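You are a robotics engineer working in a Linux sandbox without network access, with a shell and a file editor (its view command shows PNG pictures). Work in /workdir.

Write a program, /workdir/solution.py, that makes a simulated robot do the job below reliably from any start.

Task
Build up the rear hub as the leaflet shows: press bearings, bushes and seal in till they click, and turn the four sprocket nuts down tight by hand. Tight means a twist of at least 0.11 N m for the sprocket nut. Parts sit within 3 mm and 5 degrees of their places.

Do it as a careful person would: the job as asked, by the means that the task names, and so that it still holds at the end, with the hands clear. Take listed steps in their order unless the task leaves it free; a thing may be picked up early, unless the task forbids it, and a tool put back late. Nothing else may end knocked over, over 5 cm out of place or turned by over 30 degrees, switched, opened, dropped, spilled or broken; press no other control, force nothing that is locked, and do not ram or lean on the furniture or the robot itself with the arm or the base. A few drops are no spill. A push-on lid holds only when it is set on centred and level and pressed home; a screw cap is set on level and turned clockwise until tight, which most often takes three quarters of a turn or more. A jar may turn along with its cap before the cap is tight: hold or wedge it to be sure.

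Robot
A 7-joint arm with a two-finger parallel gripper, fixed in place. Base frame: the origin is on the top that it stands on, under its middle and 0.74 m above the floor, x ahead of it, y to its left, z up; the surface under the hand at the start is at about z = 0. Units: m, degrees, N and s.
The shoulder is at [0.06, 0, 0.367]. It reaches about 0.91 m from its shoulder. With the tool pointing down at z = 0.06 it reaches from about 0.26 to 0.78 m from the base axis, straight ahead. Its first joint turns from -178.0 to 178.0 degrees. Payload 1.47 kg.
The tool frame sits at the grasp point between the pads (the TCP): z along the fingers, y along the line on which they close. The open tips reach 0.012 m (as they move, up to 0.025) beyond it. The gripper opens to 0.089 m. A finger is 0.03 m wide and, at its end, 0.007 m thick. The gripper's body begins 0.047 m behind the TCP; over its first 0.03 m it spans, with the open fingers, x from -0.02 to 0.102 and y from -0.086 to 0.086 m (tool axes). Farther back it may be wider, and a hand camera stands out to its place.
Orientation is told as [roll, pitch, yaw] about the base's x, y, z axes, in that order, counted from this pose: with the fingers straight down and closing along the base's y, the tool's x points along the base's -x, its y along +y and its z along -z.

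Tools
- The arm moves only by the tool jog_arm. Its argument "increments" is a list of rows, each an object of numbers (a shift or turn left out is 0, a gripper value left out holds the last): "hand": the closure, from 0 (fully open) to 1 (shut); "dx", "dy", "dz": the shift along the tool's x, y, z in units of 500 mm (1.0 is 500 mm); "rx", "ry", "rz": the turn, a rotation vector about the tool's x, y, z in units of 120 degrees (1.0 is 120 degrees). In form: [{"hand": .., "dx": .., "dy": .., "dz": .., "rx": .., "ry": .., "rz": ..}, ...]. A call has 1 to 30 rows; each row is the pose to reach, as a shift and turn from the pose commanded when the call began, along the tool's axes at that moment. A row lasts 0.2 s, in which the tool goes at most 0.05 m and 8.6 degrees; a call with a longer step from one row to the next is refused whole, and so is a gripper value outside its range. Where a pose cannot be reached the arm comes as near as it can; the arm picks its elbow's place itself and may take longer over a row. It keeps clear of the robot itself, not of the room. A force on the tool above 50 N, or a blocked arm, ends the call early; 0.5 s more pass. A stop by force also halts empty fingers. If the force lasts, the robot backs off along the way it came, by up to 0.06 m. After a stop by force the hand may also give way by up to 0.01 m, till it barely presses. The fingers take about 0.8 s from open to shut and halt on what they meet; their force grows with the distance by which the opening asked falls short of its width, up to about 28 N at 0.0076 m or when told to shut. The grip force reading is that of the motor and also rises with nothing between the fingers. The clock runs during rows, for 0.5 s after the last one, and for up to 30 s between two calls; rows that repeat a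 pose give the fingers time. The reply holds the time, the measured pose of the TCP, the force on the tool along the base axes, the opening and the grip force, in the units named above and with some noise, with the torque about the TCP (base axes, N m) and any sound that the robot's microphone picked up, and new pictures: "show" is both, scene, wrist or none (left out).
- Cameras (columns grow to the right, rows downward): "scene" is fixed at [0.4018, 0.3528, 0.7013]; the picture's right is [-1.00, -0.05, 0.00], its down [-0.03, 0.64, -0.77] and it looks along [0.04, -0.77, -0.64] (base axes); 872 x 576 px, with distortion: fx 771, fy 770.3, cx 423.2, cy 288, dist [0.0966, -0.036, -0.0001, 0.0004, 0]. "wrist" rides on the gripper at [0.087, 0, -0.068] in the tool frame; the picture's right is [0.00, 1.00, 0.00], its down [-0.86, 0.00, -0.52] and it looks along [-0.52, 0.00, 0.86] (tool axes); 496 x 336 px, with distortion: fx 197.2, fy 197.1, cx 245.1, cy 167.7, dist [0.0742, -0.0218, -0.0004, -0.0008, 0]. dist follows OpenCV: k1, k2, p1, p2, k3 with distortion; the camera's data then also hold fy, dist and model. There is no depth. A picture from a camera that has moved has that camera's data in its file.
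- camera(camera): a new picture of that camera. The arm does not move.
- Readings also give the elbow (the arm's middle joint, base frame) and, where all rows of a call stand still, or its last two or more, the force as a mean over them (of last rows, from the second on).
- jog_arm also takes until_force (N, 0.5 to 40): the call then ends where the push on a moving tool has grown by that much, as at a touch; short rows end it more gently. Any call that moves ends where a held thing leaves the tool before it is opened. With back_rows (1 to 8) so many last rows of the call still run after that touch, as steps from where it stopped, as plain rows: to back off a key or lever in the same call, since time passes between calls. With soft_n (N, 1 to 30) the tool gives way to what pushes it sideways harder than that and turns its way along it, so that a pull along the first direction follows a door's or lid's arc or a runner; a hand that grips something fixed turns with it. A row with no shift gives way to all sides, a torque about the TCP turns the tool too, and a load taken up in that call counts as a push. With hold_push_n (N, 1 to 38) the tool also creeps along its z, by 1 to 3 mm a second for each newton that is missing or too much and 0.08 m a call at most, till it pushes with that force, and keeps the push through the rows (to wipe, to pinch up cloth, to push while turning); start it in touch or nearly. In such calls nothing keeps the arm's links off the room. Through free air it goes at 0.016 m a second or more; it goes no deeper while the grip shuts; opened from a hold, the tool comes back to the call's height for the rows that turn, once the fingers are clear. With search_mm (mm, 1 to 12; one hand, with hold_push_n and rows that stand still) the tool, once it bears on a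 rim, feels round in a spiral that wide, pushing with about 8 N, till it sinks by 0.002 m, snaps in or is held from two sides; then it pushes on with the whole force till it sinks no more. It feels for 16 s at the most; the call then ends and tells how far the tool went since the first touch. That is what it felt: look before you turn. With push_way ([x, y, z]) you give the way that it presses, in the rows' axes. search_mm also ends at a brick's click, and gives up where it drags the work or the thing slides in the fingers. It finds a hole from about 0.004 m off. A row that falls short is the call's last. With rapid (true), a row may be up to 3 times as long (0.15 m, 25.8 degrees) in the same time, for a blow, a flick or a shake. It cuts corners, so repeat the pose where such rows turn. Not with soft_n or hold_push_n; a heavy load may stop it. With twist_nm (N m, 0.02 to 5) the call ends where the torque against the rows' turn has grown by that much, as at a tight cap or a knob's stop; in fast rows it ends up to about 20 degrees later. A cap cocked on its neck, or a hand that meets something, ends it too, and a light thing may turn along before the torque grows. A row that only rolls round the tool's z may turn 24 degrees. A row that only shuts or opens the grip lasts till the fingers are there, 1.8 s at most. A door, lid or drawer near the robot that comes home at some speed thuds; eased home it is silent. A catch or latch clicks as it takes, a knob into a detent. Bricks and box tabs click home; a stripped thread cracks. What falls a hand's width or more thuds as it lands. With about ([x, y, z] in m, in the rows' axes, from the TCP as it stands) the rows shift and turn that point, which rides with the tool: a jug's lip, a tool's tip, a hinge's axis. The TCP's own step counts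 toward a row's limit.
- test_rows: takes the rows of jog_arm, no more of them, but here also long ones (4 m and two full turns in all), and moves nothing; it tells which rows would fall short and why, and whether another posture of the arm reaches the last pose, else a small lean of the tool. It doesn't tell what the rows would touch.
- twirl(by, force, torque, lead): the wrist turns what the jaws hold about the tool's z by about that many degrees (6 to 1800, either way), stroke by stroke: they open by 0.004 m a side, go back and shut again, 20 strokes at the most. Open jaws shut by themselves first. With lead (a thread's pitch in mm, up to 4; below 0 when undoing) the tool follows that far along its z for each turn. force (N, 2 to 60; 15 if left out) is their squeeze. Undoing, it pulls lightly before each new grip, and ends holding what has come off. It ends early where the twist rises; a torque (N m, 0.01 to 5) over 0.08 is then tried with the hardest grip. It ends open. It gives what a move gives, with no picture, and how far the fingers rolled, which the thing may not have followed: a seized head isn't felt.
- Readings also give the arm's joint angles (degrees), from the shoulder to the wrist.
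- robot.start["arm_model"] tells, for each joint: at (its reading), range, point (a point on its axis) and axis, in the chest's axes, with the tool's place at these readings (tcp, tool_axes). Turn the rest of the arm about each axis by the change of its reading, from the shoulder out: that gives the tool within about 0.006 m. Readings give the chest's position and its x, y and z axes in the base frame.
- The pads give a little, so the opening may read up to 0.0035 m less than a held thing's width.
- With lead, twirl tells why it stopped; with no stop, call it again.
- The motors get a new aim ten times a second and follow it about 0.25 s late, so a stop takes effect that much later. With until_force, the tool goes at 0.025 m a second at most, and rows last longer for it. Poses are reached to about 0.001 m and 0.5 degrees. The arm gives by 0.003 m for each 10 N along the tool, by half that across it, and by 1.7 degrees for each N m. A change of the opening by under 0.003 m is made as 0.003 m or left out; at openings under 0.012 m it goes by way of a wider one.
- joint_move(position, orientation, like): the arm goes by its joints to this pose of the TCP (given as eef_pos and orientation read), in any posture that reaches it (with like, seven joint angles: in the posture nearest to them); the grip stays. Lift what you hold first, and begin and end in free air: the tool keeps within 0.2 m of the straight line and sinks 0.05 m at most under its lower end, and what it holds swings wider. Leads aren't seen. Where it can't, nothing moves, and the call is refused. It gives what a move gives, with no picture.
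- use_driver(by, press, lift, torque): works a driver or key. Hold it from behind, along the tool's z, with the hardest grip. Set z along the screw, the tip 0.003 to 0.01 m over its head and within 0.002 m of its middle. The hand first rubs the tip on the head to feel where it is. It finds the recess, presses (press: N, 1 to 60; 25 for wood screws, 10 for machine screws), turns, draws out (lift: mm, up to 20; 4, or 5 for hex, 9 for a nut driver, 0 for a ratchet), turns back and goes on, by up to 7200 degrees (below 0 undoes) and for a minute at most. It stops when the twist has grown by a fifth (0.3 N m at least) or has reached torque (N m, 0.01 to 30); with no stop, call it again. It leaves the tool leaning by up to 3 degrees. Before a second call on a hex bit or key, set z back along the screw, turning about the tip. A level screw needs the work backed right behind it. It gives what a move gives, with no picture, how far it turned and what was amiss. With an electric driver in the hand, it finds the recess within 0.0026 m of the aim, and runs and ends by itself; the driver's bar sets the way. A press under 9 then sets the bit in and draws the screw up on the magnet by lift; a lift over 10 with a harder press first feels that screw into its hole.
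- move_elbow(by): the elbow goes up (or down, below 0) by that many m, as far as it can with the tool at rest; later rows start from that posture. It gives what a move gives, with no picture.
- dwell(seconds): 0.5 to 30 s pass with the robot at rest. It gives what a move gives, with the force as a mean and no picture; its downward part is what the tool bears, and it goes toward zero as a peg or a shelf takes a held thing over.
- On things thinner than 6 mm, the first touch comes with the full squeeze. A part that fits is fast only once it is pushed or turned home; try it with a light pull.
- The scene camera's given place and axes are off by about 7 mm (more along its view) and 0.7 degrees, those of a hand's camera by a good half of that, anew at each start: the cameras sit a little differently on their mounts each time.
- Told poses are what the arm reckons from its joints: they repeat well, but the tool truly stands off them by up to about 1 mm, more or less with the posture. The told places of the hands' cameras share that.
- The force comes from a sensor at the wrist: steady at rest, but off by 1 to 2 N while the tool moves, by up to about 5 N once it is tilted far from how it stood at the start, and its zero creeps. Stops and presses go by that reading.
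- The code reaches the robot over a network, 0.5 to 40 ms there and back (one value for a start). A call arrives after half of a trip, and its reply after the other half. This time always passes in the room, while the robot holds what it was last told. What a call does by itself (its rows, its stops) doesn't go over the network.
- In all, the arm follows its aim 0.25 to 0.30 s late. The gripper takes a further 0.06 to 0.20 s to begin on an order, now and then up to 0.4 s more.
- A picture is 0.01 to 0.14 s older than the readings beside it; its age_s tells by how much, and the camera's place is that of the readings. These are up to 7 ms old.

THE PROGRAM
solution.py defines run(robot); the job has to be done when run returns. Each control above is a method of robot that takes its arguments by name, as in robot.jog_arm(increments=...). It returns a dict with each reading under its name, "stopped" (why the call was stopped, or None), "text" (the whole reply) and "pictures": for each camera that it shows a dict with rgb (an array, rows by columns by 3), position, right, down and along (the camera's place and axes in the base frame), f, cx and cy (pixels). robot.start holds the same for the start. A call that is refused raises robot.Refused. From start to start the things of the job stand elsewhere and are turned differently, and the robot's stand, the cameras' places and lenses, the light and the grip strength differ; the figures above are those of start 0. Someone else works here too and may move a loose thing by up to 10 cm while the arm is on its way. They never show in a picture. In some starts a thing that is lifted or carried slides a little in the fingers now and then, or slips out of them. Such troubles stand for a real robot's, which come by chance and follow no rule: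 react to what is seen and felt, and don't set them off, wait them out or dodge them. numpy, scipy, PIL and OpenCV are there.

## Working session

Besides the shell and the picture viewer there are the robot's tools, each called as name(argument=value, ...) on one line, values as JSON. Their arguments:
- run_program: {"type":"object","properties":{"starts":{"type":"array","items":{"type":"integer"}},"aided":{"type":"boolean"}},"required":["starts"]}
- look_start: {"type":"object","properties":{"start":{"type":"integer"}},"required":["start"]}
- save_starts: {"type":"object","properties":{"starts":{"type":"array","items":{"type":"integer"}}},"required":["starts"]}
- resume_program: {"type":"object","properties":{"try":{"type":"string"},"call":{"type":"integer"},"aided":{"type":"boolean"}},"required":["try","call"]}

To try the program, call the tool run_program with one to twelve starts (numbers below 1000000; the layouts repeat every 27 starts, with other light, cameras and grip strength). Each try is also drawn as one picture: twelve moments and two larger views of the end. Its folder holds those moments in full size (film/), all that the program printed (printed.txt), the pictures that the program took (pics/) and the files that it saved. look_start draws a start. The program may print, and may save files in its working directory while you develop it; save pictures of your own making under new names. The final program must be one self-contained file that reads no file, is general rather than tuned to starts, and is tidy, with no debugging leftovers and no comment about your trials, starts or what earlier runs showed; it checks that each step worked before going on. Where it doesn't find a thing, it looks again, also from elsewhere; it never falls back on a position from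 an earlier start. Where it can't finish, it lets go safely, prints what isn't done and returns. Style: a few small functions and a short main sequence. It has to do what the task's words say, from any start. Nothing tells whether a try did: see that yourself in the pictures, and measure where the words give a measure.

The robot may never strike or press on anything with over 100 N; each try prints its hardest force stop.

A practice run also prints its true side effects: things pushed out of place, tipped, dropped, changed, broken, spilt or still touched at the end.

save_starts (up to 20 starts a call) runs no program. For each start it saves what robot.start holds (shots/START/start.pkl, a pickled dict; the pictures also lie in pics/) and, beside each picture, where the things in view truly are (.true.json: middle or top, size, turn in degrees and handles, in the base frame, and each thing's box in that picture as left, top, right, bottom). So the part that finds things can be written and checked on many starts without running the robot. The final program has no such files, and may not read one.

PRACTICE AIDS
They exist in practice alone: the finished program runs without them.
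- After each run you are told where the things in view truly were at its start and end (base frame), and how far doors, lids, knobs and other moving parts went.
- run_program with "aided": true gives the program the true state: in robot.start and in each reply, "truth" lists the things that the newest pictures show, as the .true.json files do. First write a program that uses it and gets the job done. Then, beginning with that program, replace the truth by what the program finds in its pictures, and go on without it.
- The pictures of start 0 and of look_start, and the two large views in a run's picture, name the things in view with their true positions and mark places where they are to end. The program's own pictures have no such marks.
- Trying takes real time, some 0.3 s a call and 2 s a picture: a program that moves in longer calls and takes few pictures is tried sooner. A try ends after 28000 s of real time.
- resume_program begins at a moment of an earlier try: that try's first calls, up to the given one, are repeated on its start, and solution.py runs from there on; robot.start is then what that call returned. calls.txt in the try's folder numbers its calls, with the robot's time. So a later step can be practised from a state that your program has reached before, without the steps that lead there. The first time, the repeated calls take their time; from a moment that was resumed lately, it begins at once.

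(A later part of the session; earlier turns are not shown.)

```bash
cd /workdir; cat src/50_skills.py
```

```text
# ---------------------------------------------------------------- handling

SLOW = 0.0005        # a row so short that a touch tilts nothing in the fingers
NUT_TORQUE = 0.18
NUT_GRIP = 0.1213    # fingertips this high hold a nut all the way down, and clear the carrier's boss


def is_on_hub(part):
    return part.centre[2] > 0.07


class Hand:
    """Picks things up and sets them down."""

    def __init__(self, arm, eyes):
        self.arm, self.eyes, self.bench = arm, eyes, arm.bench
        self.taken = self.grasp = None    # the part in the fingers, as it stood, and how it was taken
        self.misses = []                  # poses at which the fingers failed to take hold
        self.chosen = []                  # places that the hand has gone to for a part
        self.crowded = []                 # spots of the board that turned out not to be free

    def best_grasp(self, grasps, thing, hover=HOVER):
        def missed(pose):
            return any(gap(pose.p, miss.p) < 0.02 and np.abs(pose.R - miss.R).max() < 0.3 for miss in self.misses)
        return first_that_fits(self.arm, [(cost + 12 * missed(g.pose), g) for cost, g in grasps], thing, hover)

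    def effort(self, part):
        return (abs(gap(part.centre, SHOULDER) - 0.48) + (part.axis[2] < 0.999) + 0.3 * ramp(part.score, 0.6, 0.2)
                + 0.7 * sum(gap(part.centre, place) < 0.01 for place in self.chosen) - 9 * is_on_hub(part))

    def choose(self, kind):
        """The handiest loose part of a kind; while one is missing, looks over the whole board and then on the hub."""
        for search in (partial(self.eyes.survey, FRONT_ROW, BACK_ROW), partial(self.eyes.search_hub, kind)):
            if len(self.bench.loose(kind)) < self.bench.to_fit.count(kind):
                search()
        if not self.bench.loose(kind):
            raise Lost(f'no {kind.name} is in sight')
        part = min(self.bench.loose(kind), key=self.effort)
        self.chosen.append(part.centre)
        return part

    def hover(self, grasp, distance=HOVER):
        self.arm.grip(grasp.opening)
        try:
            self.arm.travel(grasp.pose.back(distance))
        except Blocked:
            self.misses.append(grasp.pose)
            raise

    def approach(self, part):
        """Brings the open hand over a part and looks again; gives the part as seen and its grasp."""
        kind, views = part.kind, []
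        if not stands(part):
            views = self.eyes.look_round(part.centre, (60, -60), 0.18, part)
            part = self.eyes.refit(part, views)
        for _ in range(3):
            if part is None or part.kind != kind:
                break
            grasp = self.best_grasp(small_part_grasps(part), part)
            log('grasp', grasp.pose.local(part.centre), 'facing', wrap(bearing(grasp.pose.R[:, 1]) + 90 - outward(part.centre)), 'tilt', np.degrees(np.arcsin(grasp.pose.R[2, 0])), grasp.opening, grasp.set_tilt)  # DEBUG
            self.hover(grasp)
            views.append(self.eyes.view())
            planned, part = part, self.eyes.refit(part, views[-1:])
            if part and len(views) > 1 and gap(part.centre, planned.centre) < 0.008:
                part = self.eyes.refit(part, views)
            if part and part.kind == kind and is_alike(part, planned):
                return part, grasp._replace(pose=grasp.pose.shifted(part.centre - planned.centre))
            if not part or part.kind != kind:
                self.misses.append(grasp.pose)
        raise Lost(f'the {kind.name} is not where it was')

    def shut(self, kind, width):
        """Whether the fingers shut on this width. The seal is only lightly squeezed, so that it stays round."""
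        openings, give = ((0.040, 0.040, 0.037), 0.012) if kind is SEAL else ((0, 0), 0.007)
        for opening in openings:
            self.arm.grip(opening)
            log('closed', 'w', self.arm.width, self.arm.reply['finger_force'], self.arm.reply['force'])  # DEBUG
            if self.arm.reply['finger_force'] > 3.5:
                return -give < self.arm.width - width < 0.003
        return False

    def close_on(self, grasp, kind):
        """Goes in from the hover and shuts the fingers; backs off unless they hold the part."""
        arm = self.arm
        if arm.feel(grasp.pose, 5) < 0.003 and self.shut(kind, grasp.width):
            return True
        log('missed', 'short', np.linalg.norm(grasp.pose.p - arm.pose.p))  # DEBUG
        self.misses.append(grasp.pose)
        arm.grip(grasp.opening)
        arm.move(grasp.pose.back(HOVER))
        return False

    def lift(self, part, grasp):
        self.taken, self.grasp = part, grasp._replace(pose=self.arm.pose)
        self.bench.forget(part)
        self.note_load()
        self.arm.lift(0.04)

    def note_load(self):
        self.arm.hold(self.grasp.pose.local(drum_points(drum_of(self.taken))))

    def take(self, part, grasp):
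        if not self.close_on(grasp, part.kind):
            raise Lost(f'the fingers missed the {part.kind.name}')
        self.lift(part, grasp)

    def top_with(self, axes):
        """Where the held part's top points when the tool has these axes."""
        return axes @ (self.taken.axis @ self.grasp.pose.R)

    def release(self, width):
        self.taken = None
        self.arm.grip(width)

    def retrieve(self, part, grasps):
        """Takes a part from where it has fallen and sets it on the board."""
        grasp = self.best_grasp(grasps, part)
        log('retrieve', grasp.pose.local(part.centre), 'tool', grasp.pose.R[:, 2], grasp.opening, grasp.set_tilt)  # DEBUG
        self.hover(grasp)
        self.take(part, grasp)
        return self.stand_down()

    def fetch(self, part):
        """Picks up a small part, upright and held so that it can go straight in."""
        if is_on_hub(part):
            part = self.retrieve(part, small_part_grasps(part))
        for _ in range(6):
            self.take(*self.approach(part))
            if self.grasp.set_tilt is None:
                return
            part = self.stand_down()
        raise Lost(f'the {part.kind.name} will not stand upright')

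    def set_downs(self, opening):
        """The ways to set the held part on the board: the tool's pose, and the part at rest."""
        arm, kind = self.arm, self.taken.kind
        points = np.concatenate([arm.load, *finger_shape(arm.width), *finger_shape(opening)])
        spots = [spot for spot in self.bench.free_spots(kind.radius) if all(gap(spot, p) > 0.04 for p in self.crowded)]
        for spot, swing in product(spots[:40], (0, 45, -45, 90, -90)):
            axes = tool_axes(outward(spot) + swing, self.grasp.set_tilt or 0)
            lowest = (points @ axes[2]).min()
            pose = Pose(at_height(spot - axes @ arm.load.mean(0), BOARD_TOP - lowest), axes)
            if arm.fits(pose.shifted(0.01 * Z), points, 0.009) and arm.solve(pose.back(0.04)) is not None:
                top = self.top_with(axes)
                upright = abs(top[2]) > np.cos(np.radians(tipping_angle(kind)))
                centre = spot + (kind.height / 2 if upright else kind.radius) * Z
                yield pose, Part(kind, centre, unit(top * (Z if upright else X + Y)), 1, top)

    def can_be_righted(self, part):
        with suppress(Lost):
            return stands(part) or self.best_grasp([g for g in small_part_grasps(part) if g[0] < NOT_UPRIGHT], part)
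        return False

    def stand_down(self):
        """Sets the held part down on a free spot of the board; gives the part as it then stands."""
        arm, early_before = self.arm, 0
        opening = max(arm.width, self.grasp.width) + 0.01
        for _ in range(3):
            handy = (way for way in islice(self.set_downs(opening), 15) if self.can_be_righted(way[1]))
            pose, part = next(chain(handy, self.set_downs(opening)), (None, None))
            if not part:
                break
            arm.travel(pose.shifted(0.025 * Z))
            early = arm.feel(pose.shifted(-0.008 * Z), 3) - 0.008
            log('stood down', brief(part), 'early', early, 'w', arm.width)  # DEBUG
            if early < 0.0105 or abs(early - early_before) < 0.002:
                self.bench.parts.append(part)
                self.release(opening)
                arm.move(arm.pose.back(0.04), step=0.012)
                return part
            self.crowded.append(part.centre)
            early_before = early
            arm.move(arm.pose.shifted(0.025 * Z))
        raise Lost('there is no free spot on the board')

    def settle(self, piece, grasps):
        """Finds the carrier or the sprocket after a mishap, and lays it flat on the board if it is not."""
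        self.bench.forget(piece)
        part = self.eyes.search_board(piece)
        height = min(piece.middle, BOARD_TOP + piece.kind.height / 2, key=lambda z: abs(z - part.centre[2]))
        if not stands(part) or abs(height - part.centre[2]) > 0.003:
            part = self.retrieve(part, leaning_grasps(grasps(piece), piece.ring, part))
            height = part.centre[2]
        piece.rest_at(at_height(part.centre, height))
        self.bench.forget(part)
        self.bench.pieces.append(piece)
        self.eyes.locate(piece)

    def fetch_piece(self, piece, grasps):
        """Picks up the carrier or the sprocket; gives the hand's pose in the piece's frame."""
        for _ in range(4):
            grasp, before = self.best_grasp(grasps(piece), piece, 0.05), piece.frame
            self.hover(grasp, 0.05)
            if not self.eyes.confirm(piece):
                if not self.eyes.locate(piece):
                    break
            elif gap(piece.frame.origin, before.origin) < 0.003:
                if self.close_on(grasp._replace(pose=piece.frame.carry(before.relate(grasp.pose))), piece.kind):
                    self.bench.forget(piece)
                    self.lift(piece.ring, grasp)
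                    return piece.frame.relate(self.grasp.pose)
        self.bench.forget(piece)
        raise Lost(f'the {piece.kind.name} is not where it was')

    def let_go(self):
        """Sets down what is still between the fingers, or notes what has dropped; tells whether it set a part down."""
        arm = self.arm
        if self.taken and arm.load is None:
            arm.grip(0)
            log('shut', arm.width, arm.reply['finger_force'])  # DEBUG
            if arm.width > 0.003:
                self.note_load()
        if arm.load is not None:
            arm.lift(0.03)
            return bool(self.stand_down())
        if self.taken:
            self.bench.parts.append(self.taken._replace(clue=self.top_with(arm.pose.R)))
        self.taken = None
        return False

    def recover(self):
        if not self.let_go() and self.bench.to_fit[0] not in (CARRIER, SPROCKET):
            self.eyes.survey(FRONT_ROW)


class Fitter:
    """Builds up the hub."""

    def __init__(self, hand):
        self.hand, self.arm, self.eyes, self.bench = hand, hand.arm, hand.eyes, hand.bench
        self.sag = 0.0      # how much too high the arm reckons itself at the hub
        self.clicked = 0    # the number of parts that have been pressed in
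        self.faults = []

    @property
    def hub(self):
        return self.bench.hub

    @property
    def tips(self):
        return self.arm.tips - self.sag

    @property
    def top(self):
        return max(top for _, _, top in self.hub.bulk)

    def over(self, place, height, width=None):
        """The upright pose that puts the fingertips at this height over a place on the hub."""
        p = at_height(self.hub.frame.world(place), height + self.sag + tip_reach(width or self.arm.width))
        return Pose(p, tool_axes(outward(self.hub.top)))

    def check_hub(self):
        """Goes over the hub and makes sure of where it stands."""
        hang = 0 if self.arm.load is None else self.arm.load[:, 2].max() - tip_reach(self.arm.width)
        for _ in range(3):
            above = self.over(CENTRE, self.top + max(hang + 0.015, 0.035))
            self.arm.travel(above.shifted(-0.035 * above.R[:, 0]))
            if self.eyes.confirm(self.hub):
                return
            self.eyes.locate(self.hub)
        raise Lost('the hub is not where it was')

    def sink(self, height, force, step):
        """Feels straight down toward a height of the fingertips; tells how far over it they stop."""
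        self.arm.feel(self.arm.aim.shifted((height - self.tips) * Z), force, step)
        return self.tips - height

    def rise(self):
        """Takes the empty fingers straight up, clear of the hub."""
        self.arm.move(self.arm.aim.shifted(max(self.top + 0.009 - self.tips, 0) * Z))

    def touch(self, place, height, width=0.0):
        """Sets the fingertips lightly on a place of the hub; tells how far over this height they bear."""
        self.rise()
        self.arm.grip(width)
        self.arm.move(self.over(place, self.top + 0.009))
        self.sink(height - 0.004, 3, 2 * SLOW)
        log('touch', 'off', (self.tips - height) * 1e3, said(self.arm.reply))  # DEBUG
        return self.tips - height

    def press(self, force):
        self.sink(self.tips - 0.02, force, 0.002)
        log('press', force, self.tips, said(self.arm.reply))  # DEBUG

    def insert(self, kind, place, rim, depth):
        """Brings a part to the hole at a place on the hub and sets it in, unless it has dropped straight into it."""
        part = self.hand.choose(kind)
        is_in = gap(part.centre, self.hub.frame.world(place)) < 0.003 and part.centre[2] < rim + kind.height / 2 - MM
        if is_in:
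            self.bench.forget(part)
            self.arm.grip(2 * kind.radius + 0.008)
        else:
            self.hand.fetch(part)
        self.check_hub()
        self.arm.move(self.over(place, self.tips))
        if not is_in:
            self.set_in(kind, rim, depth)

    def set_in(self, kind, rim, depth):
        """Feels the held part so deep into the hole under it, and lets go."""
        arm, at_rim, leeway = self.arm, rim + kind.height - kind.hold, 0.0018
        self.sink(at_rim + 0.003, 4, 0.005)
        self.sink(at_rim - 0.003, 2, SLOW)
        log('lowered', kind.name, 'sunk', (at_rim - self.tips) * 1e3, said(arm.reply))  # DEBUG
        if self.tips < at_rim - 0.001:
            self.sink(at_rim - depth - 0.002, 3, max(depth / 12, SLOW))
            log('  on, short', (self.tips - at_rim + depth) * 1e3, said(arm.reply))  # DEBUG
        if self.tips > at_rim - depth + (0.0012 if kind in (NUT, COLLAR) else 0.0005):
            was = arm.pose.p  # DEBUG
            arm.search(3, 0.004)
            log('  searched, short', (self.tips - at_rim + depth) * 1e3, (arm.pose.p - was)[:2] * 1e3, said(arm.reply))  # DEBUG
            if 'sank' in str(arm.reply['stopped']):
                leeway = 0.005    # it is in, but may have slid down in the fingers
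        if not -0.0018 < self.tips - at_rim + depth < leeway:
            raise Lost(f'the {kind.name} does not go in')
        self.hand.release(max(arm.width, 2 * kind.radius) + 0.008)

    def take_out(self, kind, place, rim):
        """Lifts out a part that sits askew on its hole, if it comes with a light pull."""
        arm, width = self.arm, 2 * kind.radius
        self.rise()
        grasp = Grasp(self.over(place, rim + 0.001, width), width, width + 0.014, 0)
        arm.grip(grasp.opening)
        if self.hand.close_on(grasp, kind):
            if arm.feel(arm.aim.shifted(0.008 * Z), 4.5, 2 * SLOW) < 0.002:
                self.hand.lift(Part(kind, at_height(arm.pose.p, rim + 0.010), Z, 1), grasp)
                raise Lost(f'the {kind.name} went in askew')
            log('stuck', said(arm.reply))  # DEBUG
            arm.grip(grasp.opening)

    def nudge_down(self, kind, place, rim, top):
        """Sets the fingertips on a part in its hole, and brings it down to near this height."""
        width = 0.02 if kind is SEAL else 0
        if self.touch(place, top, width) > 0.004:
            self.press(6)
        if self.tips > top + 0.004:
            self.take_out(kind, place, rim)
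            self.touch(place, top, width)

    def press_in(self, kind, place, rim, top):
        """Sets a part into its hole and presses it till it clicks; its top is then at this height."""
        self.insert(kind, place, rim, kind.height - kind.hold)
        snaps = self.arm.sounds['snap']
        self.nudge_down(kind, place, rim, top)
        self.hub.bulk = self.hub.bulk + [(place, kind.radius, top)]
        for force in (34, 38, 40):
            self.press(force)
            if self.arm.sounds['snap'] > snaps:
                self.clicked += 1
                return self.rise()
        if abs(self.tips - top) > 0.002:
            raise Trouble(f'the {kind.name} does not go home')
        self.faults.append(f'a {kind.name} is in, but did not click')
        self.rise()

    def all_hold(self):
        """Whether the parts that were pressed in still hold; a bush that has popped is pressed anew by its stud."""
        for place in [*STUDS, *STUDS]:
            if self.arm.sounds['snap'] - self.arm.sounds['pop'] >= self.clicked:
                return True
            self.touch(place, STUD_TOP)
            self.press(38)
            self.rise()
        return False

    def mount(self, piece, grasps, middle, entry):
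        """Puts the carrier or the sprocket on, its middle at this height; its pins or studs meet earlier by entry."""
        arm, name = self.arm, piece.kind.name
        if piece not in self.bench.pieces:
            self.hand.settle(piece, grasps)
        arm.grip(0.06)
        self.check_hub()
        grip = self.hand.fetch_piece(piece, grasps).shifted((middle - piece.middle + self.sag) * Z)
        x, y, yaw = self.hub.frame.pose
        poses = [Frame(x, y, yaw + quarter).carry(grip) for quarter in range(0, 360, 90)]
        poses = [pose for pose in poses if all(arm.solve(pose.shifted(z * Z)) is not None for z in (0, entry + 0.025))]
        if not poses:
            raise Lost('the hub is out of reach')
        seat = min(poses, key=lambda pose: np.abs(arm.solve(pose)[[2, 4, 6]]).sum())
        arm.travel(seat.shifted((entry + 0.025) * Z))
        self.eyes.view()  # DEBUG
        for twist in (0, 1.2, -1.2):
            arm.feel(Pose(seat.p + (entry + 0.004) * Z, turn(Z, twist) @ seat.R), 4)
            arm.feel(arm.aim.shifted(-0.011 * Z), 2.5, SLOW)
            log('entered', name, (arm.pose.p - seat.p) * 1e3, said(arm.reply))  # DEBUG
            if arm.pose.p[2] > seat.p[2] + entry - 0.004:
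                arm.search(4, 0.004)
                log('searched', (arm.pose.p - seat.p) * 1e3, said(arm.reply))  # DEBUG
            if arm.pose.p[2] < seat.p[2] + entry - 0.004:
                arm.feel(Pose(at_height(arm.pose.p, seat.p[2] - 0.002), arm.aim.R), 5, 2 * SLOW)
                log('mounted', name, (arm.pose.p - seat.p) * 1e3, said(arm.reply))  # DEBUG
                return self.hand.release(arm.width + 0.009)
        raise Lost(f'the {name} does not go on')

    def press_flat(self, name, height):
        """Feels a face between the studs, and presses where it is above this height, till two sides in a row are down."""
        was_down = False
        for side in (0, 180, 90, 270, 0, 180):
            is_down = self.touch(0.054 * heading(side), height) < 0.0017
            if is_down and was_down:
                return self.rise()
            if not is_down:
                self.press(15)
            was_down = is_down
        raise Trouble(f'the {name} does not lie flat')

    def fit_tube(self):
        self.check_hub()
        self.sag += self.touch(0.026 * X, HUB_TOP)
        self.rise()
        self.insert(TUBE, CENTRE, BORE_TOP, BORE_TOP + TUBE.height - TUBE.hold - HUB_TOP)
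        self.rise()

    def fit_carrier(self):
        self.mount(self.bench.carrier, carrier_grasps, CARRIER_TOP - CARRIER.height / 2 - MM, 0.014)
        self.hub.outline, self.hub.bulk = MOUNTED_OUTLINE, MOUNTED_BULK
        self.press_flat('carrier', CARRIER_TOP)
        self.all_hold()

    def fit_sprocket(self):
        self.mount(self.bench.sprocket, sprocket_grasps, BOSS_TOP + 0.0025, 0.009)
        self.hub.outline, self.hub.bulk = WHEEL_OUTLINE, WHEEL_BULK
        self.press_flat('sprocket', SPROCKET_TOP)

    def tighten(self):
        """Turns the nut between the fingers till the twist rises with the fingers clear of the carrier's boss."""
        arm, stud = self.arm, self.arm.pose.p
        for _ in range(8):
            upright = tool_axes(bearing(arm.pose.R[:, 0]))
            arm.feel(Pose(at_height(stud, arm.pose.p[2] + NUT_GRIP - self.tips), upright), 4, 0.002)
            log('regrip', self.tips, arm.width, said(arm.reply))  # DEBUG
            arm.note(arm.robot.twirl(by=760, torque=NUT_TORQUE, lead=0.01))
            log('twirl', self.tips, (arm.pose.p - stud)[:2] * 1e3, arm.reply['force'], said(arm.reply))  # DEBUG
            if 'torque' in str(arm.reply['stopped']) and self.tips > BOSS_TOP + 0.0003:
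                return True
            arm.grip(2 * NUT.radius + 0.009)
        return False

    def fit_nut(self, place):
        self.insert(NUT, place, STUD_TOP, 0.0038)
        self.hub.outline = self.hub.outline[:, gap(self.hub.outline[0], place) > 0.01]
        if QUICK: self.hub.bulk = self.hub.bulk + [(place, 0.0098, 0.135)]; return self.rise()  # DEBUG
        tight = self.tighten()
        is_down = abs(self.touch(place, SPROCKET_TOP + NUT.height, 0.009)) < 0.002
        self.rise()
        if not (tight and is_down):
            raise Lost('a sprocket nut is not tight')
        self.hub.bulk = self.hub.bulk + [(place, 0.0098, STUD_TOP)]

    def fit_collar(self):
        if not self.all_hold():
            self.faults.append('a pressed part has come loose')
        self.insert(COLLAR, CENTRE, BOSS_TOP, BOSS_TOP - BLUE_TOP)
        self.hub.bulk = self.hub.bulk + [(CENTRE, 0.015, 0.137)]
        self.nudge_down(COLLAR, CENTRE, BOSS_TOP, COLLAR_TOP)
        self.press(10)
        if abs(self.tips - COLLAR_TOP) > 0.002:
            self.faults.append('the axle collar is not home')
        self.rise()

    def steps(self):
        """One for each part of the leaflet."""
        return [self.fit_tube,
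                partial(self.press_in, ORANGE, CENTRE, HUB_TOP, HUB_TOP),
                *[partial(self.press_in, BUSH, place, HUB_TOP, BUSH_TOP) for place in POCKETS],
                self.fit_carrier,
                partial(self.press_in, BLUE, CENTRE, BOSS_TOP, BLUE_TOP),
                partial(self.press_in, SEAL, CENTRE, BOSS_TOP, BOSS_TOP),
                self.fit_sprocket,
                *[partial(self.fit_nut, place) for place in STUDS],
                self.fit_collar]
```

```bash
cd /workdir; cat src/00_head.py src/40_plan.py src/30_bench.py
```

```text
"""Builds up the rear hub in the order of the leaflet.

The scene camera finds the parts board; the wrist camera, calibrated on the
hub, finds every part just before it is taken. Parts that lie, lean or stand
out of upright reach are first stood on a free spot of the board. Lengths are
in metres, angles in degrees, places in the base frame.
"""
from collections import Counter, namedtuple
from contextlib import suppress
from functools import partial
from itertools import chain, islice, product

import cv2
import numpy as np
from scipy.ndimage import map_coordinates
from scipy.optimize import least_squares, linear_sum_assignment
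from scipy.spatial.transform import Rotation

X, Y, Z = np.eye(3)
CENTRE = np.zeros(3)
MM = 0.001

BOARD_HALF = np.array([0.3198, 0.1598])
BOARD_TOP = 0.018

# A part is a ring: its sizes, its look, the radii of the edges on its face, and the depth of a good grip.
Kind = namedtuple('Kind', 'name radius bore height look edges hold')
TUBE = Kind('spacer tube', 0.011, 0.0087, 0.050, 'black', (0.0087, 0.011), 0.012)
ORANGE = Kind('orange bearing', 0.020, 0.0086, 0.012, 'orange', (0.0086, 0.0112, 0.0173), 0.0085)
BUSH = Kind('drive bush', 0.0123, 0.0073, 0.020, 'black', (0.0053, 0.0073, 0.0123), 0.010)
BLUE = Kind('blue bearing', 0.0235, 0.010, 0.014, 'blue', (0.010, 0.0127, 0.0203), 0.010)
SEAL = Kind('dust seal', 0.0235, 0.014, 0.008, 'brown', (0.0137, 0.0235), 0.005)
NUT = Kind('sprocket nut', 0.0092, 0.0051, 0.011, 'steel', (0.0051,), 0.0055)
COLLAR = Kind('axle collar', 0.014, 0.0086, 0.024, 'steel', (0.0086, 0.014), 0.010)
CARRIER = Kind('carrier', 0.064, 0.0239, 0.029, 'iron', (), None)
SPROCKET = Kind('sprocket', 0.0755, 0.0297, 0.006, 'gold', (), None)
LEAFLET = [TUBE, ORANGE, *[BUSH] * 4, CARRIER, BLUE, SEAL, SPROCKET, *[NUT] * 4, COLLAR]

POCKET_CIRCLE = 0.043
STUD_CIRCLE = 0.052
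CARRIER_RISE = 0.061      # from the board to its place on the hub
BORE_TOP, HUB_TOP, BOSS_TOP, STUD_TOP = 0.081, 0.093, 0.120, 0.128
BUSH_TOP, CARRIER_TOP, BLUE_TOP, SPROCKET_TOP, COLLAR_TOP = 0.095, 0.109, 0.112, 0.115, 0.136
FRONT_ROW, BACK_ROW = -0.13, 0.06
GOOD_MATCH = 0.45


class Trouble(Exception):
    """A step that cannot be finished."""


class Lost(Trouble):
    """A thing is not where it was, or has left the fingers: worth another try."""


class Blocked(Lost):
    """The arm cannot get to a pose."""


# ---------------------------------------------------------------- choosing grasps

# A grasp, the opening before it, and the tilt at which to stand the part down (None: it can go straight in).
Grasp = namedtuple('Grasp', 'pose width opening set_tilt')
TILTS = np.arange(-35, 61, 5)
HOVER = 0.06
NOT_UPRIGHT = 13    # the least cost of a grasp from which a part can only be laid on its side


def fingers(grasp):
    return np.concatenate([*finger_shape(grasp.width), *finger_shape(grasp.opening)])


def first_that_fits(arm, grasps, thing, hover=HOVER):
    """The first grasp that the arm can come to; roomy ones are preferred to the next few."""
    reach = {}

    def can_reach(pose):
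        key = tuple(pose.R.round(2).flat) + tuple((pose.p / 0.01).round())
        if key not in reach:
            reach[key] = arm.solve(pose) is not None and arm.solve(pose.back(hover)) is not None
        return reach[key]

    found = []
    for cost, grasp in sorted(grasps, key=lambda entry: entry[0]):
        if found and cost > min(total for total, _ in found):
            break
        hand = fingers(grasp)
        points = grasp.pose.world(hand)
        room = arm.bench.clearance(points, thing).min()
        way_in = (grasp.pose.back(share * hover) for share in (0, 0.3, 0.6, 1))
        if room > 0.0015 and can_reach(grasp.pose) and all(arm.fits(pose, hand, 0.0015, thing) for pose in way_in):
            aside = arm.bench.clearance(points + 0.004 * Z, thing).min()
            found.append((cost + 1.5 * ramp(aside, 0.005, 0.0015), grasp))
    if not found:
        raise Lost('the fingers cannot get at the part')
    return min(found, key=lambda entry: entry[0])[1]


def covered_length(line, behind_tip, aside):
    """How much of a line of contact (tool frame) lies well on the pads when its middle is placed so."""
    across_tip, across_side = np.abs(unit(line)[[0, 2]])
    share = np.linspace(-0.475, 0.475, 20)
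    x, back = aside + share * line[0], behind_tip - share * line[2]
    on_pad = (np.abs(x) < 0.015 - 0.003 * across_side) & (back > 0.0025 * across_tip) & (back < 0.028)
    return on_pad.mean() * np.linalg.norm(line)


def tipping_angle(kind):
    return np.degrees(np.arctan2(kind.radius, kind.height / 2))


def set_down_cost(held, width):
    """The best tilt of the tool to set a held part down at, upright or else lying, and its cost."""
    kind, angles = held.kind, np.radians(TILTS)
    up = np.c_[np.sin(angles), 0 * angles, -np.cos(angles)]
    lean = np.arccos((up @ held.axis).clip(-1, 1))
    bottom = up @ held.centre - kind.radius * np.sin(lean) - kind.height / 2 * np.abs(np.cos(lean))
    drop = np.maximum(bottom + 0.015 * np.abs(up[:, 0]) - tip_reach(width) * up[:, 2] + MM, 0)
    lean = np.degrees(lean)
    cost = np.where(lean < 0.6 * tipping_angle(kind), 4 + (lean / 15) ** 2, NOT_UPRIGHT + np.abs(90 - lean) / 3)
    cost += drop / 0.002 + np.abs(TILTS - 5) / 50
    return TILTS[cost.argmin()], cost.min()


def small_part_grasps(part):
    """Grasps with their costs: the upright ones that suit the hub come first."""
    kind, ahead = part.kind, outward(part.centre)
    if stands(part):
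        facings, tilts = ahead + steps(150, 15), [0, 10, 20, 30, 40, 50, 60, -15, -30]
    else:
        facings, tilts = bearing(part.axis) + np.arange(0, 360, 15), TILTS
    for facing, tilt in product(facings, tilts):
        axes = tool_axes(facing, tilt)
        axis = part.axis @ axes
        by_faces = abs(axis[1]) > 0.99
        if abs(axis[1]) > 0.14 and not by_faces:
            continue
        width, line = (kind.height, 2 * kind.radius * Z) if by_faces else (2 * kind.radius, kind.height * axis)
        effort = abs(wrap(facing - ahead)) / 150 + abs(tilt) / 50 + 20 * abs(axis[1]) * (not by_faces)
        nominal = kind.hold - kind.height / 2
        holds = product(steps(0.012, 0.003), [nominal, -0.006, -0.003, 0, 0.0015, 0.003, 0.0045, 0.006, 0.009, 0.012])
        for aside, depth in holds:
            length = covered_length(line, depth, aside)
            if length < min(0.3 * kind.height, 0.008):
                continue
            centre = np.array([aside, 0, tip_reach(width) - depth])
            if axis[2] < -0.999 and tilt == 0 and aside == 0 and depth == nominal:
                set_tilt, cost = None, 0
            else:
                set_tilt, cost = set_down_cost(part._replace(centre=centre, axis=axis), width)
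                cost += abs(aside) / 0.012 + 3 * ramp(length, min(kind.height, 0.014), 0)
            pose = Pose(part.centre - axes @ centre, axes)
            yield cost + effort, Grasp(pose, width, width + 0.013, set_tilt)
            yield cost + effort + 1, Grasp(pose, width, width + 0.007, set_tilt)


def carrier_grasps(piece):
    """By the boss, closing between the studs; the tool leans out where it is far."""
    frame = piece.frame
    for quarter, skew, tilt in product(range(4), (0, -12, 12), (0, 6, 12, 18, 24)):
        facing = frame.yaw + 90 * quarter + skew
        axes, aside = tool_axes(facing, tilt), -0.006 * ramp(tilt, 0, 18)
        corner = 0.0497 + (0.015 + aside) * np.sin(np.radians(tilt))
        pose = Pose(at_height(frame.origin, corner) - axes @ [aside, 0, tip_reach(0.058)], axes)
        cost = tilt / 6 + abs(skew) / 12 + abs(wrap(facing - outward(frame.origin))) / 90
        yield cost, Grasp(pose, 0.058, 0.07, tilt)


def sprocket_grasps(piece):
    """By the wall, with one finger in the hole."""
    frame, depth = piece.frame, min(0.0025, piece.middle - BOARD_TOP - 0.0008)
    for side, way, tilt in product(range(0, 360, 15), (-90, 90), (0, 20, -20, 40, -40)):
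        wall, facing = frame.world(0.0505 * heading(side) + piece.middle * Z), frame.yaw + side + way
        pose = Pose(wall, tool_axes(facing, tilt)).back(tip_reach(0.05) - depth - 0.004 * abs(tilt) / 20)
        cost = 20 * abs(gap(wall, SHOULDER) - 0.45) + abs(wrap(side, 90)) / 45 + abs(wrap(facing - outward(wall))) / 200
        yield cost + abs(tilt) / 8, Grasp(pose, 0.05, 0.062, tilt)


def leaning_grasps(grasps, level, part):
    """The grasps of a level ring, for the ring as it leans."""
    lean = turn(lean_of(part), 1)
    for cost, grasp in grasps:
        pose = Pose(part.centre + lean @ (grasp.pose.p - level.centre), lean @ grasp.pose.R)
        yield cost + 15 * (1 + pose.R[2, 2]), grasp._replace(pose=pose)


def viewpoints(target, side, distance):
    """Poses from which the wrist camera shows a target, those that see it from this side first."""
    options = []
    for swing, tilt in product(steps(150, 30), range(-30, 61, 10)):
        axes = tool_axes(outward(target) + swing, tilt)
        for up, right in product((0, 12, 24), (0, -20, 20)):
            ray = axes @ unit(turn(Y, up) @ SIGHT + np.tan(np.radians(right)) * Y)
            miss = np.degrees(np.arccos(np.clip(-ray @ unit(side), -1, 1)))
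            cost = miss + abs(swing) / 10 + abs(up - 6) / 3 + abs(right) / 3 + abs(tilt - 10) / 10
            options.append((cost, Pose(target - distance * ray - axes @ CAMERA, axes)))
    return [pose for _, pose in sorted(options, key=lambda option: option[0])]


# ---------------------------------------------------------------- what stands where

Drum = namedtuple('Drum', 'centre axis radius height')

STAND_LOW, STAND_HIGH = np.array([-0.14, -0.12, 0.06]), np.array([0.14, 0.22, 0.10])
SHOULDER = np.array([0.06, 0, 0])


def drum(centre, radius, low, high):
    return Drum(at_height(centre, (low + high) / 2), Z, radius, high - low)


def drum_of(part):
    return Drum(part.centre, part.axis, part.kind.radius, part.kind.height)


def drum_points(d):
    """Points on a drum's two rims."""
    across = unit(np.cross(d.axis, [0.6, 0.8, 0.1]))
    ring = d.radius * heading(np.arange(0, 360, 12))[:, :2] @ [across, np.cross(d.axis, across)]
    return np.concatenate([d.centre + end * d.height * d.axis + ring for end in (-0.5, 0.5)])


def outward(point):
    """The bearing of a point from the arm's first joint."""
    return bearing(point - SHOULDER)


PEDESTAL, COLUMN = drum(0 * Z, 0.115, 0, 0.06), drum(SHOULDER, 0.075, 0.1, 0.38)


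# The bulk of a large thing is a list of upright drums: place, radius and top.
HUB_BULK = [(CENTRE, 0.079, 0.074), (CENTRE, 0.064, 0.096), (CENTRE, 0.0125, HUB_TOP)]
MOUNTED_BULK = HUB_BULK + [(CENTRE, 0.065, 0.110), (CENTRE, 0.0295, BOSS_TOP), (CENTRE, 0.0137, BOSS_TOP),
                           *[(place, 0.004, 0.129) for place in STUDS]]
WHEEL_BULK = MOUNTED_BULK + [(CENTRE, 0.077, 0.116)]


class Piece:
    """A large thing on the board: its frame, edges and bulk; for a loose one also its kind and its middle's height."""

    def __init__(self, board, usual_spot, outline, bulk, kind=None, middle=None):
        self.outline, self.bulk, self.kind, self.middle = outline, bulk, kind, middle
        self.frame = Frame(*board.world([*usual_spot, 0])[:2], board.yaw)

    @property
    def top(self):
        return at_height(self.frame.origin, self.outline[0, :, 2].max())

    @property
    def ring(self):
        return Part(self.kind, at_height(self.frame.origin, self.middle), Z, 1)

    def drums(self):
        return [drum(self.frame.world(place), radius, BOARD_TOP, top) for place, radius, top in self.bulk]

    def rest_at(self, centre):
        rise = centre[2] - self.middle
        self.frame, self.middle, self.outline = Frame(*centre[:2], self.frame.yaw), centre[2], self.outline + rise * Z
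        self.bulk = [(place, radius, top + rise) for place, radius, top in self.bulk]


class Bench:
    """The board, the hub and the loose parts, as last seen."""

    def __init__(self, board):
        self.to_fit = list(LEAFLET)
        self.lay_out(board)

    def lay_out(self, board):
        """Takes the large things to be at their usual spots on this board, until they are seen."""
        self.board, self.parts = board, []
        self.hub = Piece(board, [0, 0.07], HUB_OUTLINE, HUB_BULK)
        self.carrier = Piece(board, [0.22, 0.075], CARRIER_OUTLINE, [(CENTRE, 0.065, 0.048), (CENTRE, 0.057, 0.068)],
                             CARRIER, 0.0325)
        self.sprocket = Piece(board, [-0.215, 0.05], SPROCKET_OUTLINE, [(CENTRE, 0.077, 0.039)], SPROCKET, 0.035)
        battens = Piece(board, [-0.215, 0.05], None, [(CENTRE, 0.082, 0.030)])
        self.pieces = [self.hub, self.carrier, self.sprocket, battens]

    def loose(self, kind):
        return [part for part in self.parts if part.kind is kind]

    def kinds_left(self):
        return list(dict.fromkeys(self.to_fit))

    def drums(self, but=None):
        return ([d for piece in self.pieces if piece is not but for d in piece.drums()]
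                + [drum_of(part) for part in self.parts if part is not but] + [PEDESTAL, COLUMN])

    def forget(self, thing):
        self.parts = [part for part in self.parts if part is not thing]
        self.pieces = [piece for piece in self.pieces if piece is not thing]

    def clearance(self, points, but=None):
        """The distance from each point to the nearest thing, leaving one out."""
        centres, axes, radii, heights = (np.array(column) for column in zip(*self.drums(but)))
        offsets = points[:, None] - centres
        along = np.einsum('pdi,di->pd', offsets, axes)
        across = np.sqrt(np.maximum(np.einsum('pdi,pdi->pd', offsets, offsets) - along ** 2, 0))
        u, v, z = self.board.local(points).T
        return np.min([np.maximum(across - radii, np.abs(along) - heights / 2).min(1), z + MM,
                       np.maximum(off_board(self.board, points), z + MM - BOARD_TOP),
                       np.maximum(STAND_LOW - points, points - STAND_HIGH).max(1),
                       np.max([0.87 * (0.175 + 0.55 * z - v), z - 0.3, np.abs(u) - 0.27], 0)], 0)

    def free_spots(self, radius):
        """Spots on the board for a thing of this radius, the roomiest within easy reach first."""
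        more = max(radius - 0.025, 0)
        rows = steps(0.045 + more / 2, 0.015) - 0.06 + 1.5 * more
        spots = self.board.world(grid(steps(0.27 - more, 0.015), rows, [BOARD_TOP]))
        room = np.min([gap(spots, d.centre) - d.radius - 0.5 * d.height for d in self.drums()], 0) - more
        stand = np.maximum(STAND_LOW - spots, spots - STAND_HIGH)[:, :2].max(1) - more
        return spots[np.argsort(np.maximum(np.abs(gap(spots, SHOULDER) - 0.48), 0.1) - np.minimum(room, 0.05)
                                + 0.1 * np.abs(self.board.local(spots)[:, 1] + 0.07) + (np.minimum(room, stand) < 0.01))]
```

```bash
cd /workdir; for s in 116 119 120; do echo == $s; grep -v "^==" runs/037_start$s/printed.txt | head -20 | cut -c1-200; grep -n "AGAIN" runs/037_start$s/log.txt | cut -c1-160; done
```

```text
== 116
Trying again: the part slipped in the fingers
Trying again: the part slipped in the fingers
Trying again: the part slipped in the fingers
Trying again: the fingers cannot get at the part
Trying again: the fingers cannot get at the part
The hub is built.
143: 523.9 AGAIN the part slipped in the fingers
158: 570.0 AGAIN the part slipped in the fingers
220: 808.5 AGAIN the part slipped in the fingers
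225: 829.5 AGAIN the fingers cannot get at the part
229: 857.4 AGAIN the fingers cannot get at the part
== 119
Trying again: the spacer tube is not where it was
Trying again: the drive bush is not where it was
Trying again: the fingers cannot get at the part
Trying again: the fingers cannot get at the part
Trying again: the fingers cannot get at the part
Trying again: the fingers cannot get at the part
Trying again: the fingers cannot get at the part
Trying again: the fingers cannot get at the part
Trying again: the fingers cannot get at the part
Stopped: too many mishaps.
Not done: drive bush, carrier, blue bearing, dust seal, sprocket, sprocket nut, sprocket nut, sprocket nut, sprocket nut, axle collar
23:  49.9 AGAIN the spacer tube is not where it was
90: 256.2 AGAIN the drive bush is not where it was
99: 266.0 AGAIN the fingers cannot get at the part
108: 298.4 AGAIN the fingers cannot get at the part
117: 330.8 AGAIN the fingers cannot get at the part
126: 363.2 AGAIN the fingers cannot get at the part
135: 395.1 AGAIN the fingers cannot get at the part
144: 427.3 AGAIN the fingers cannot get at the part
153: 458.9 AGAIN the fingers cannot get at the part
== 120
Trying again: the drive bush is not where it was
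The hub is built.
74: 269.1 AGAIN the drive bush is not where it was
```

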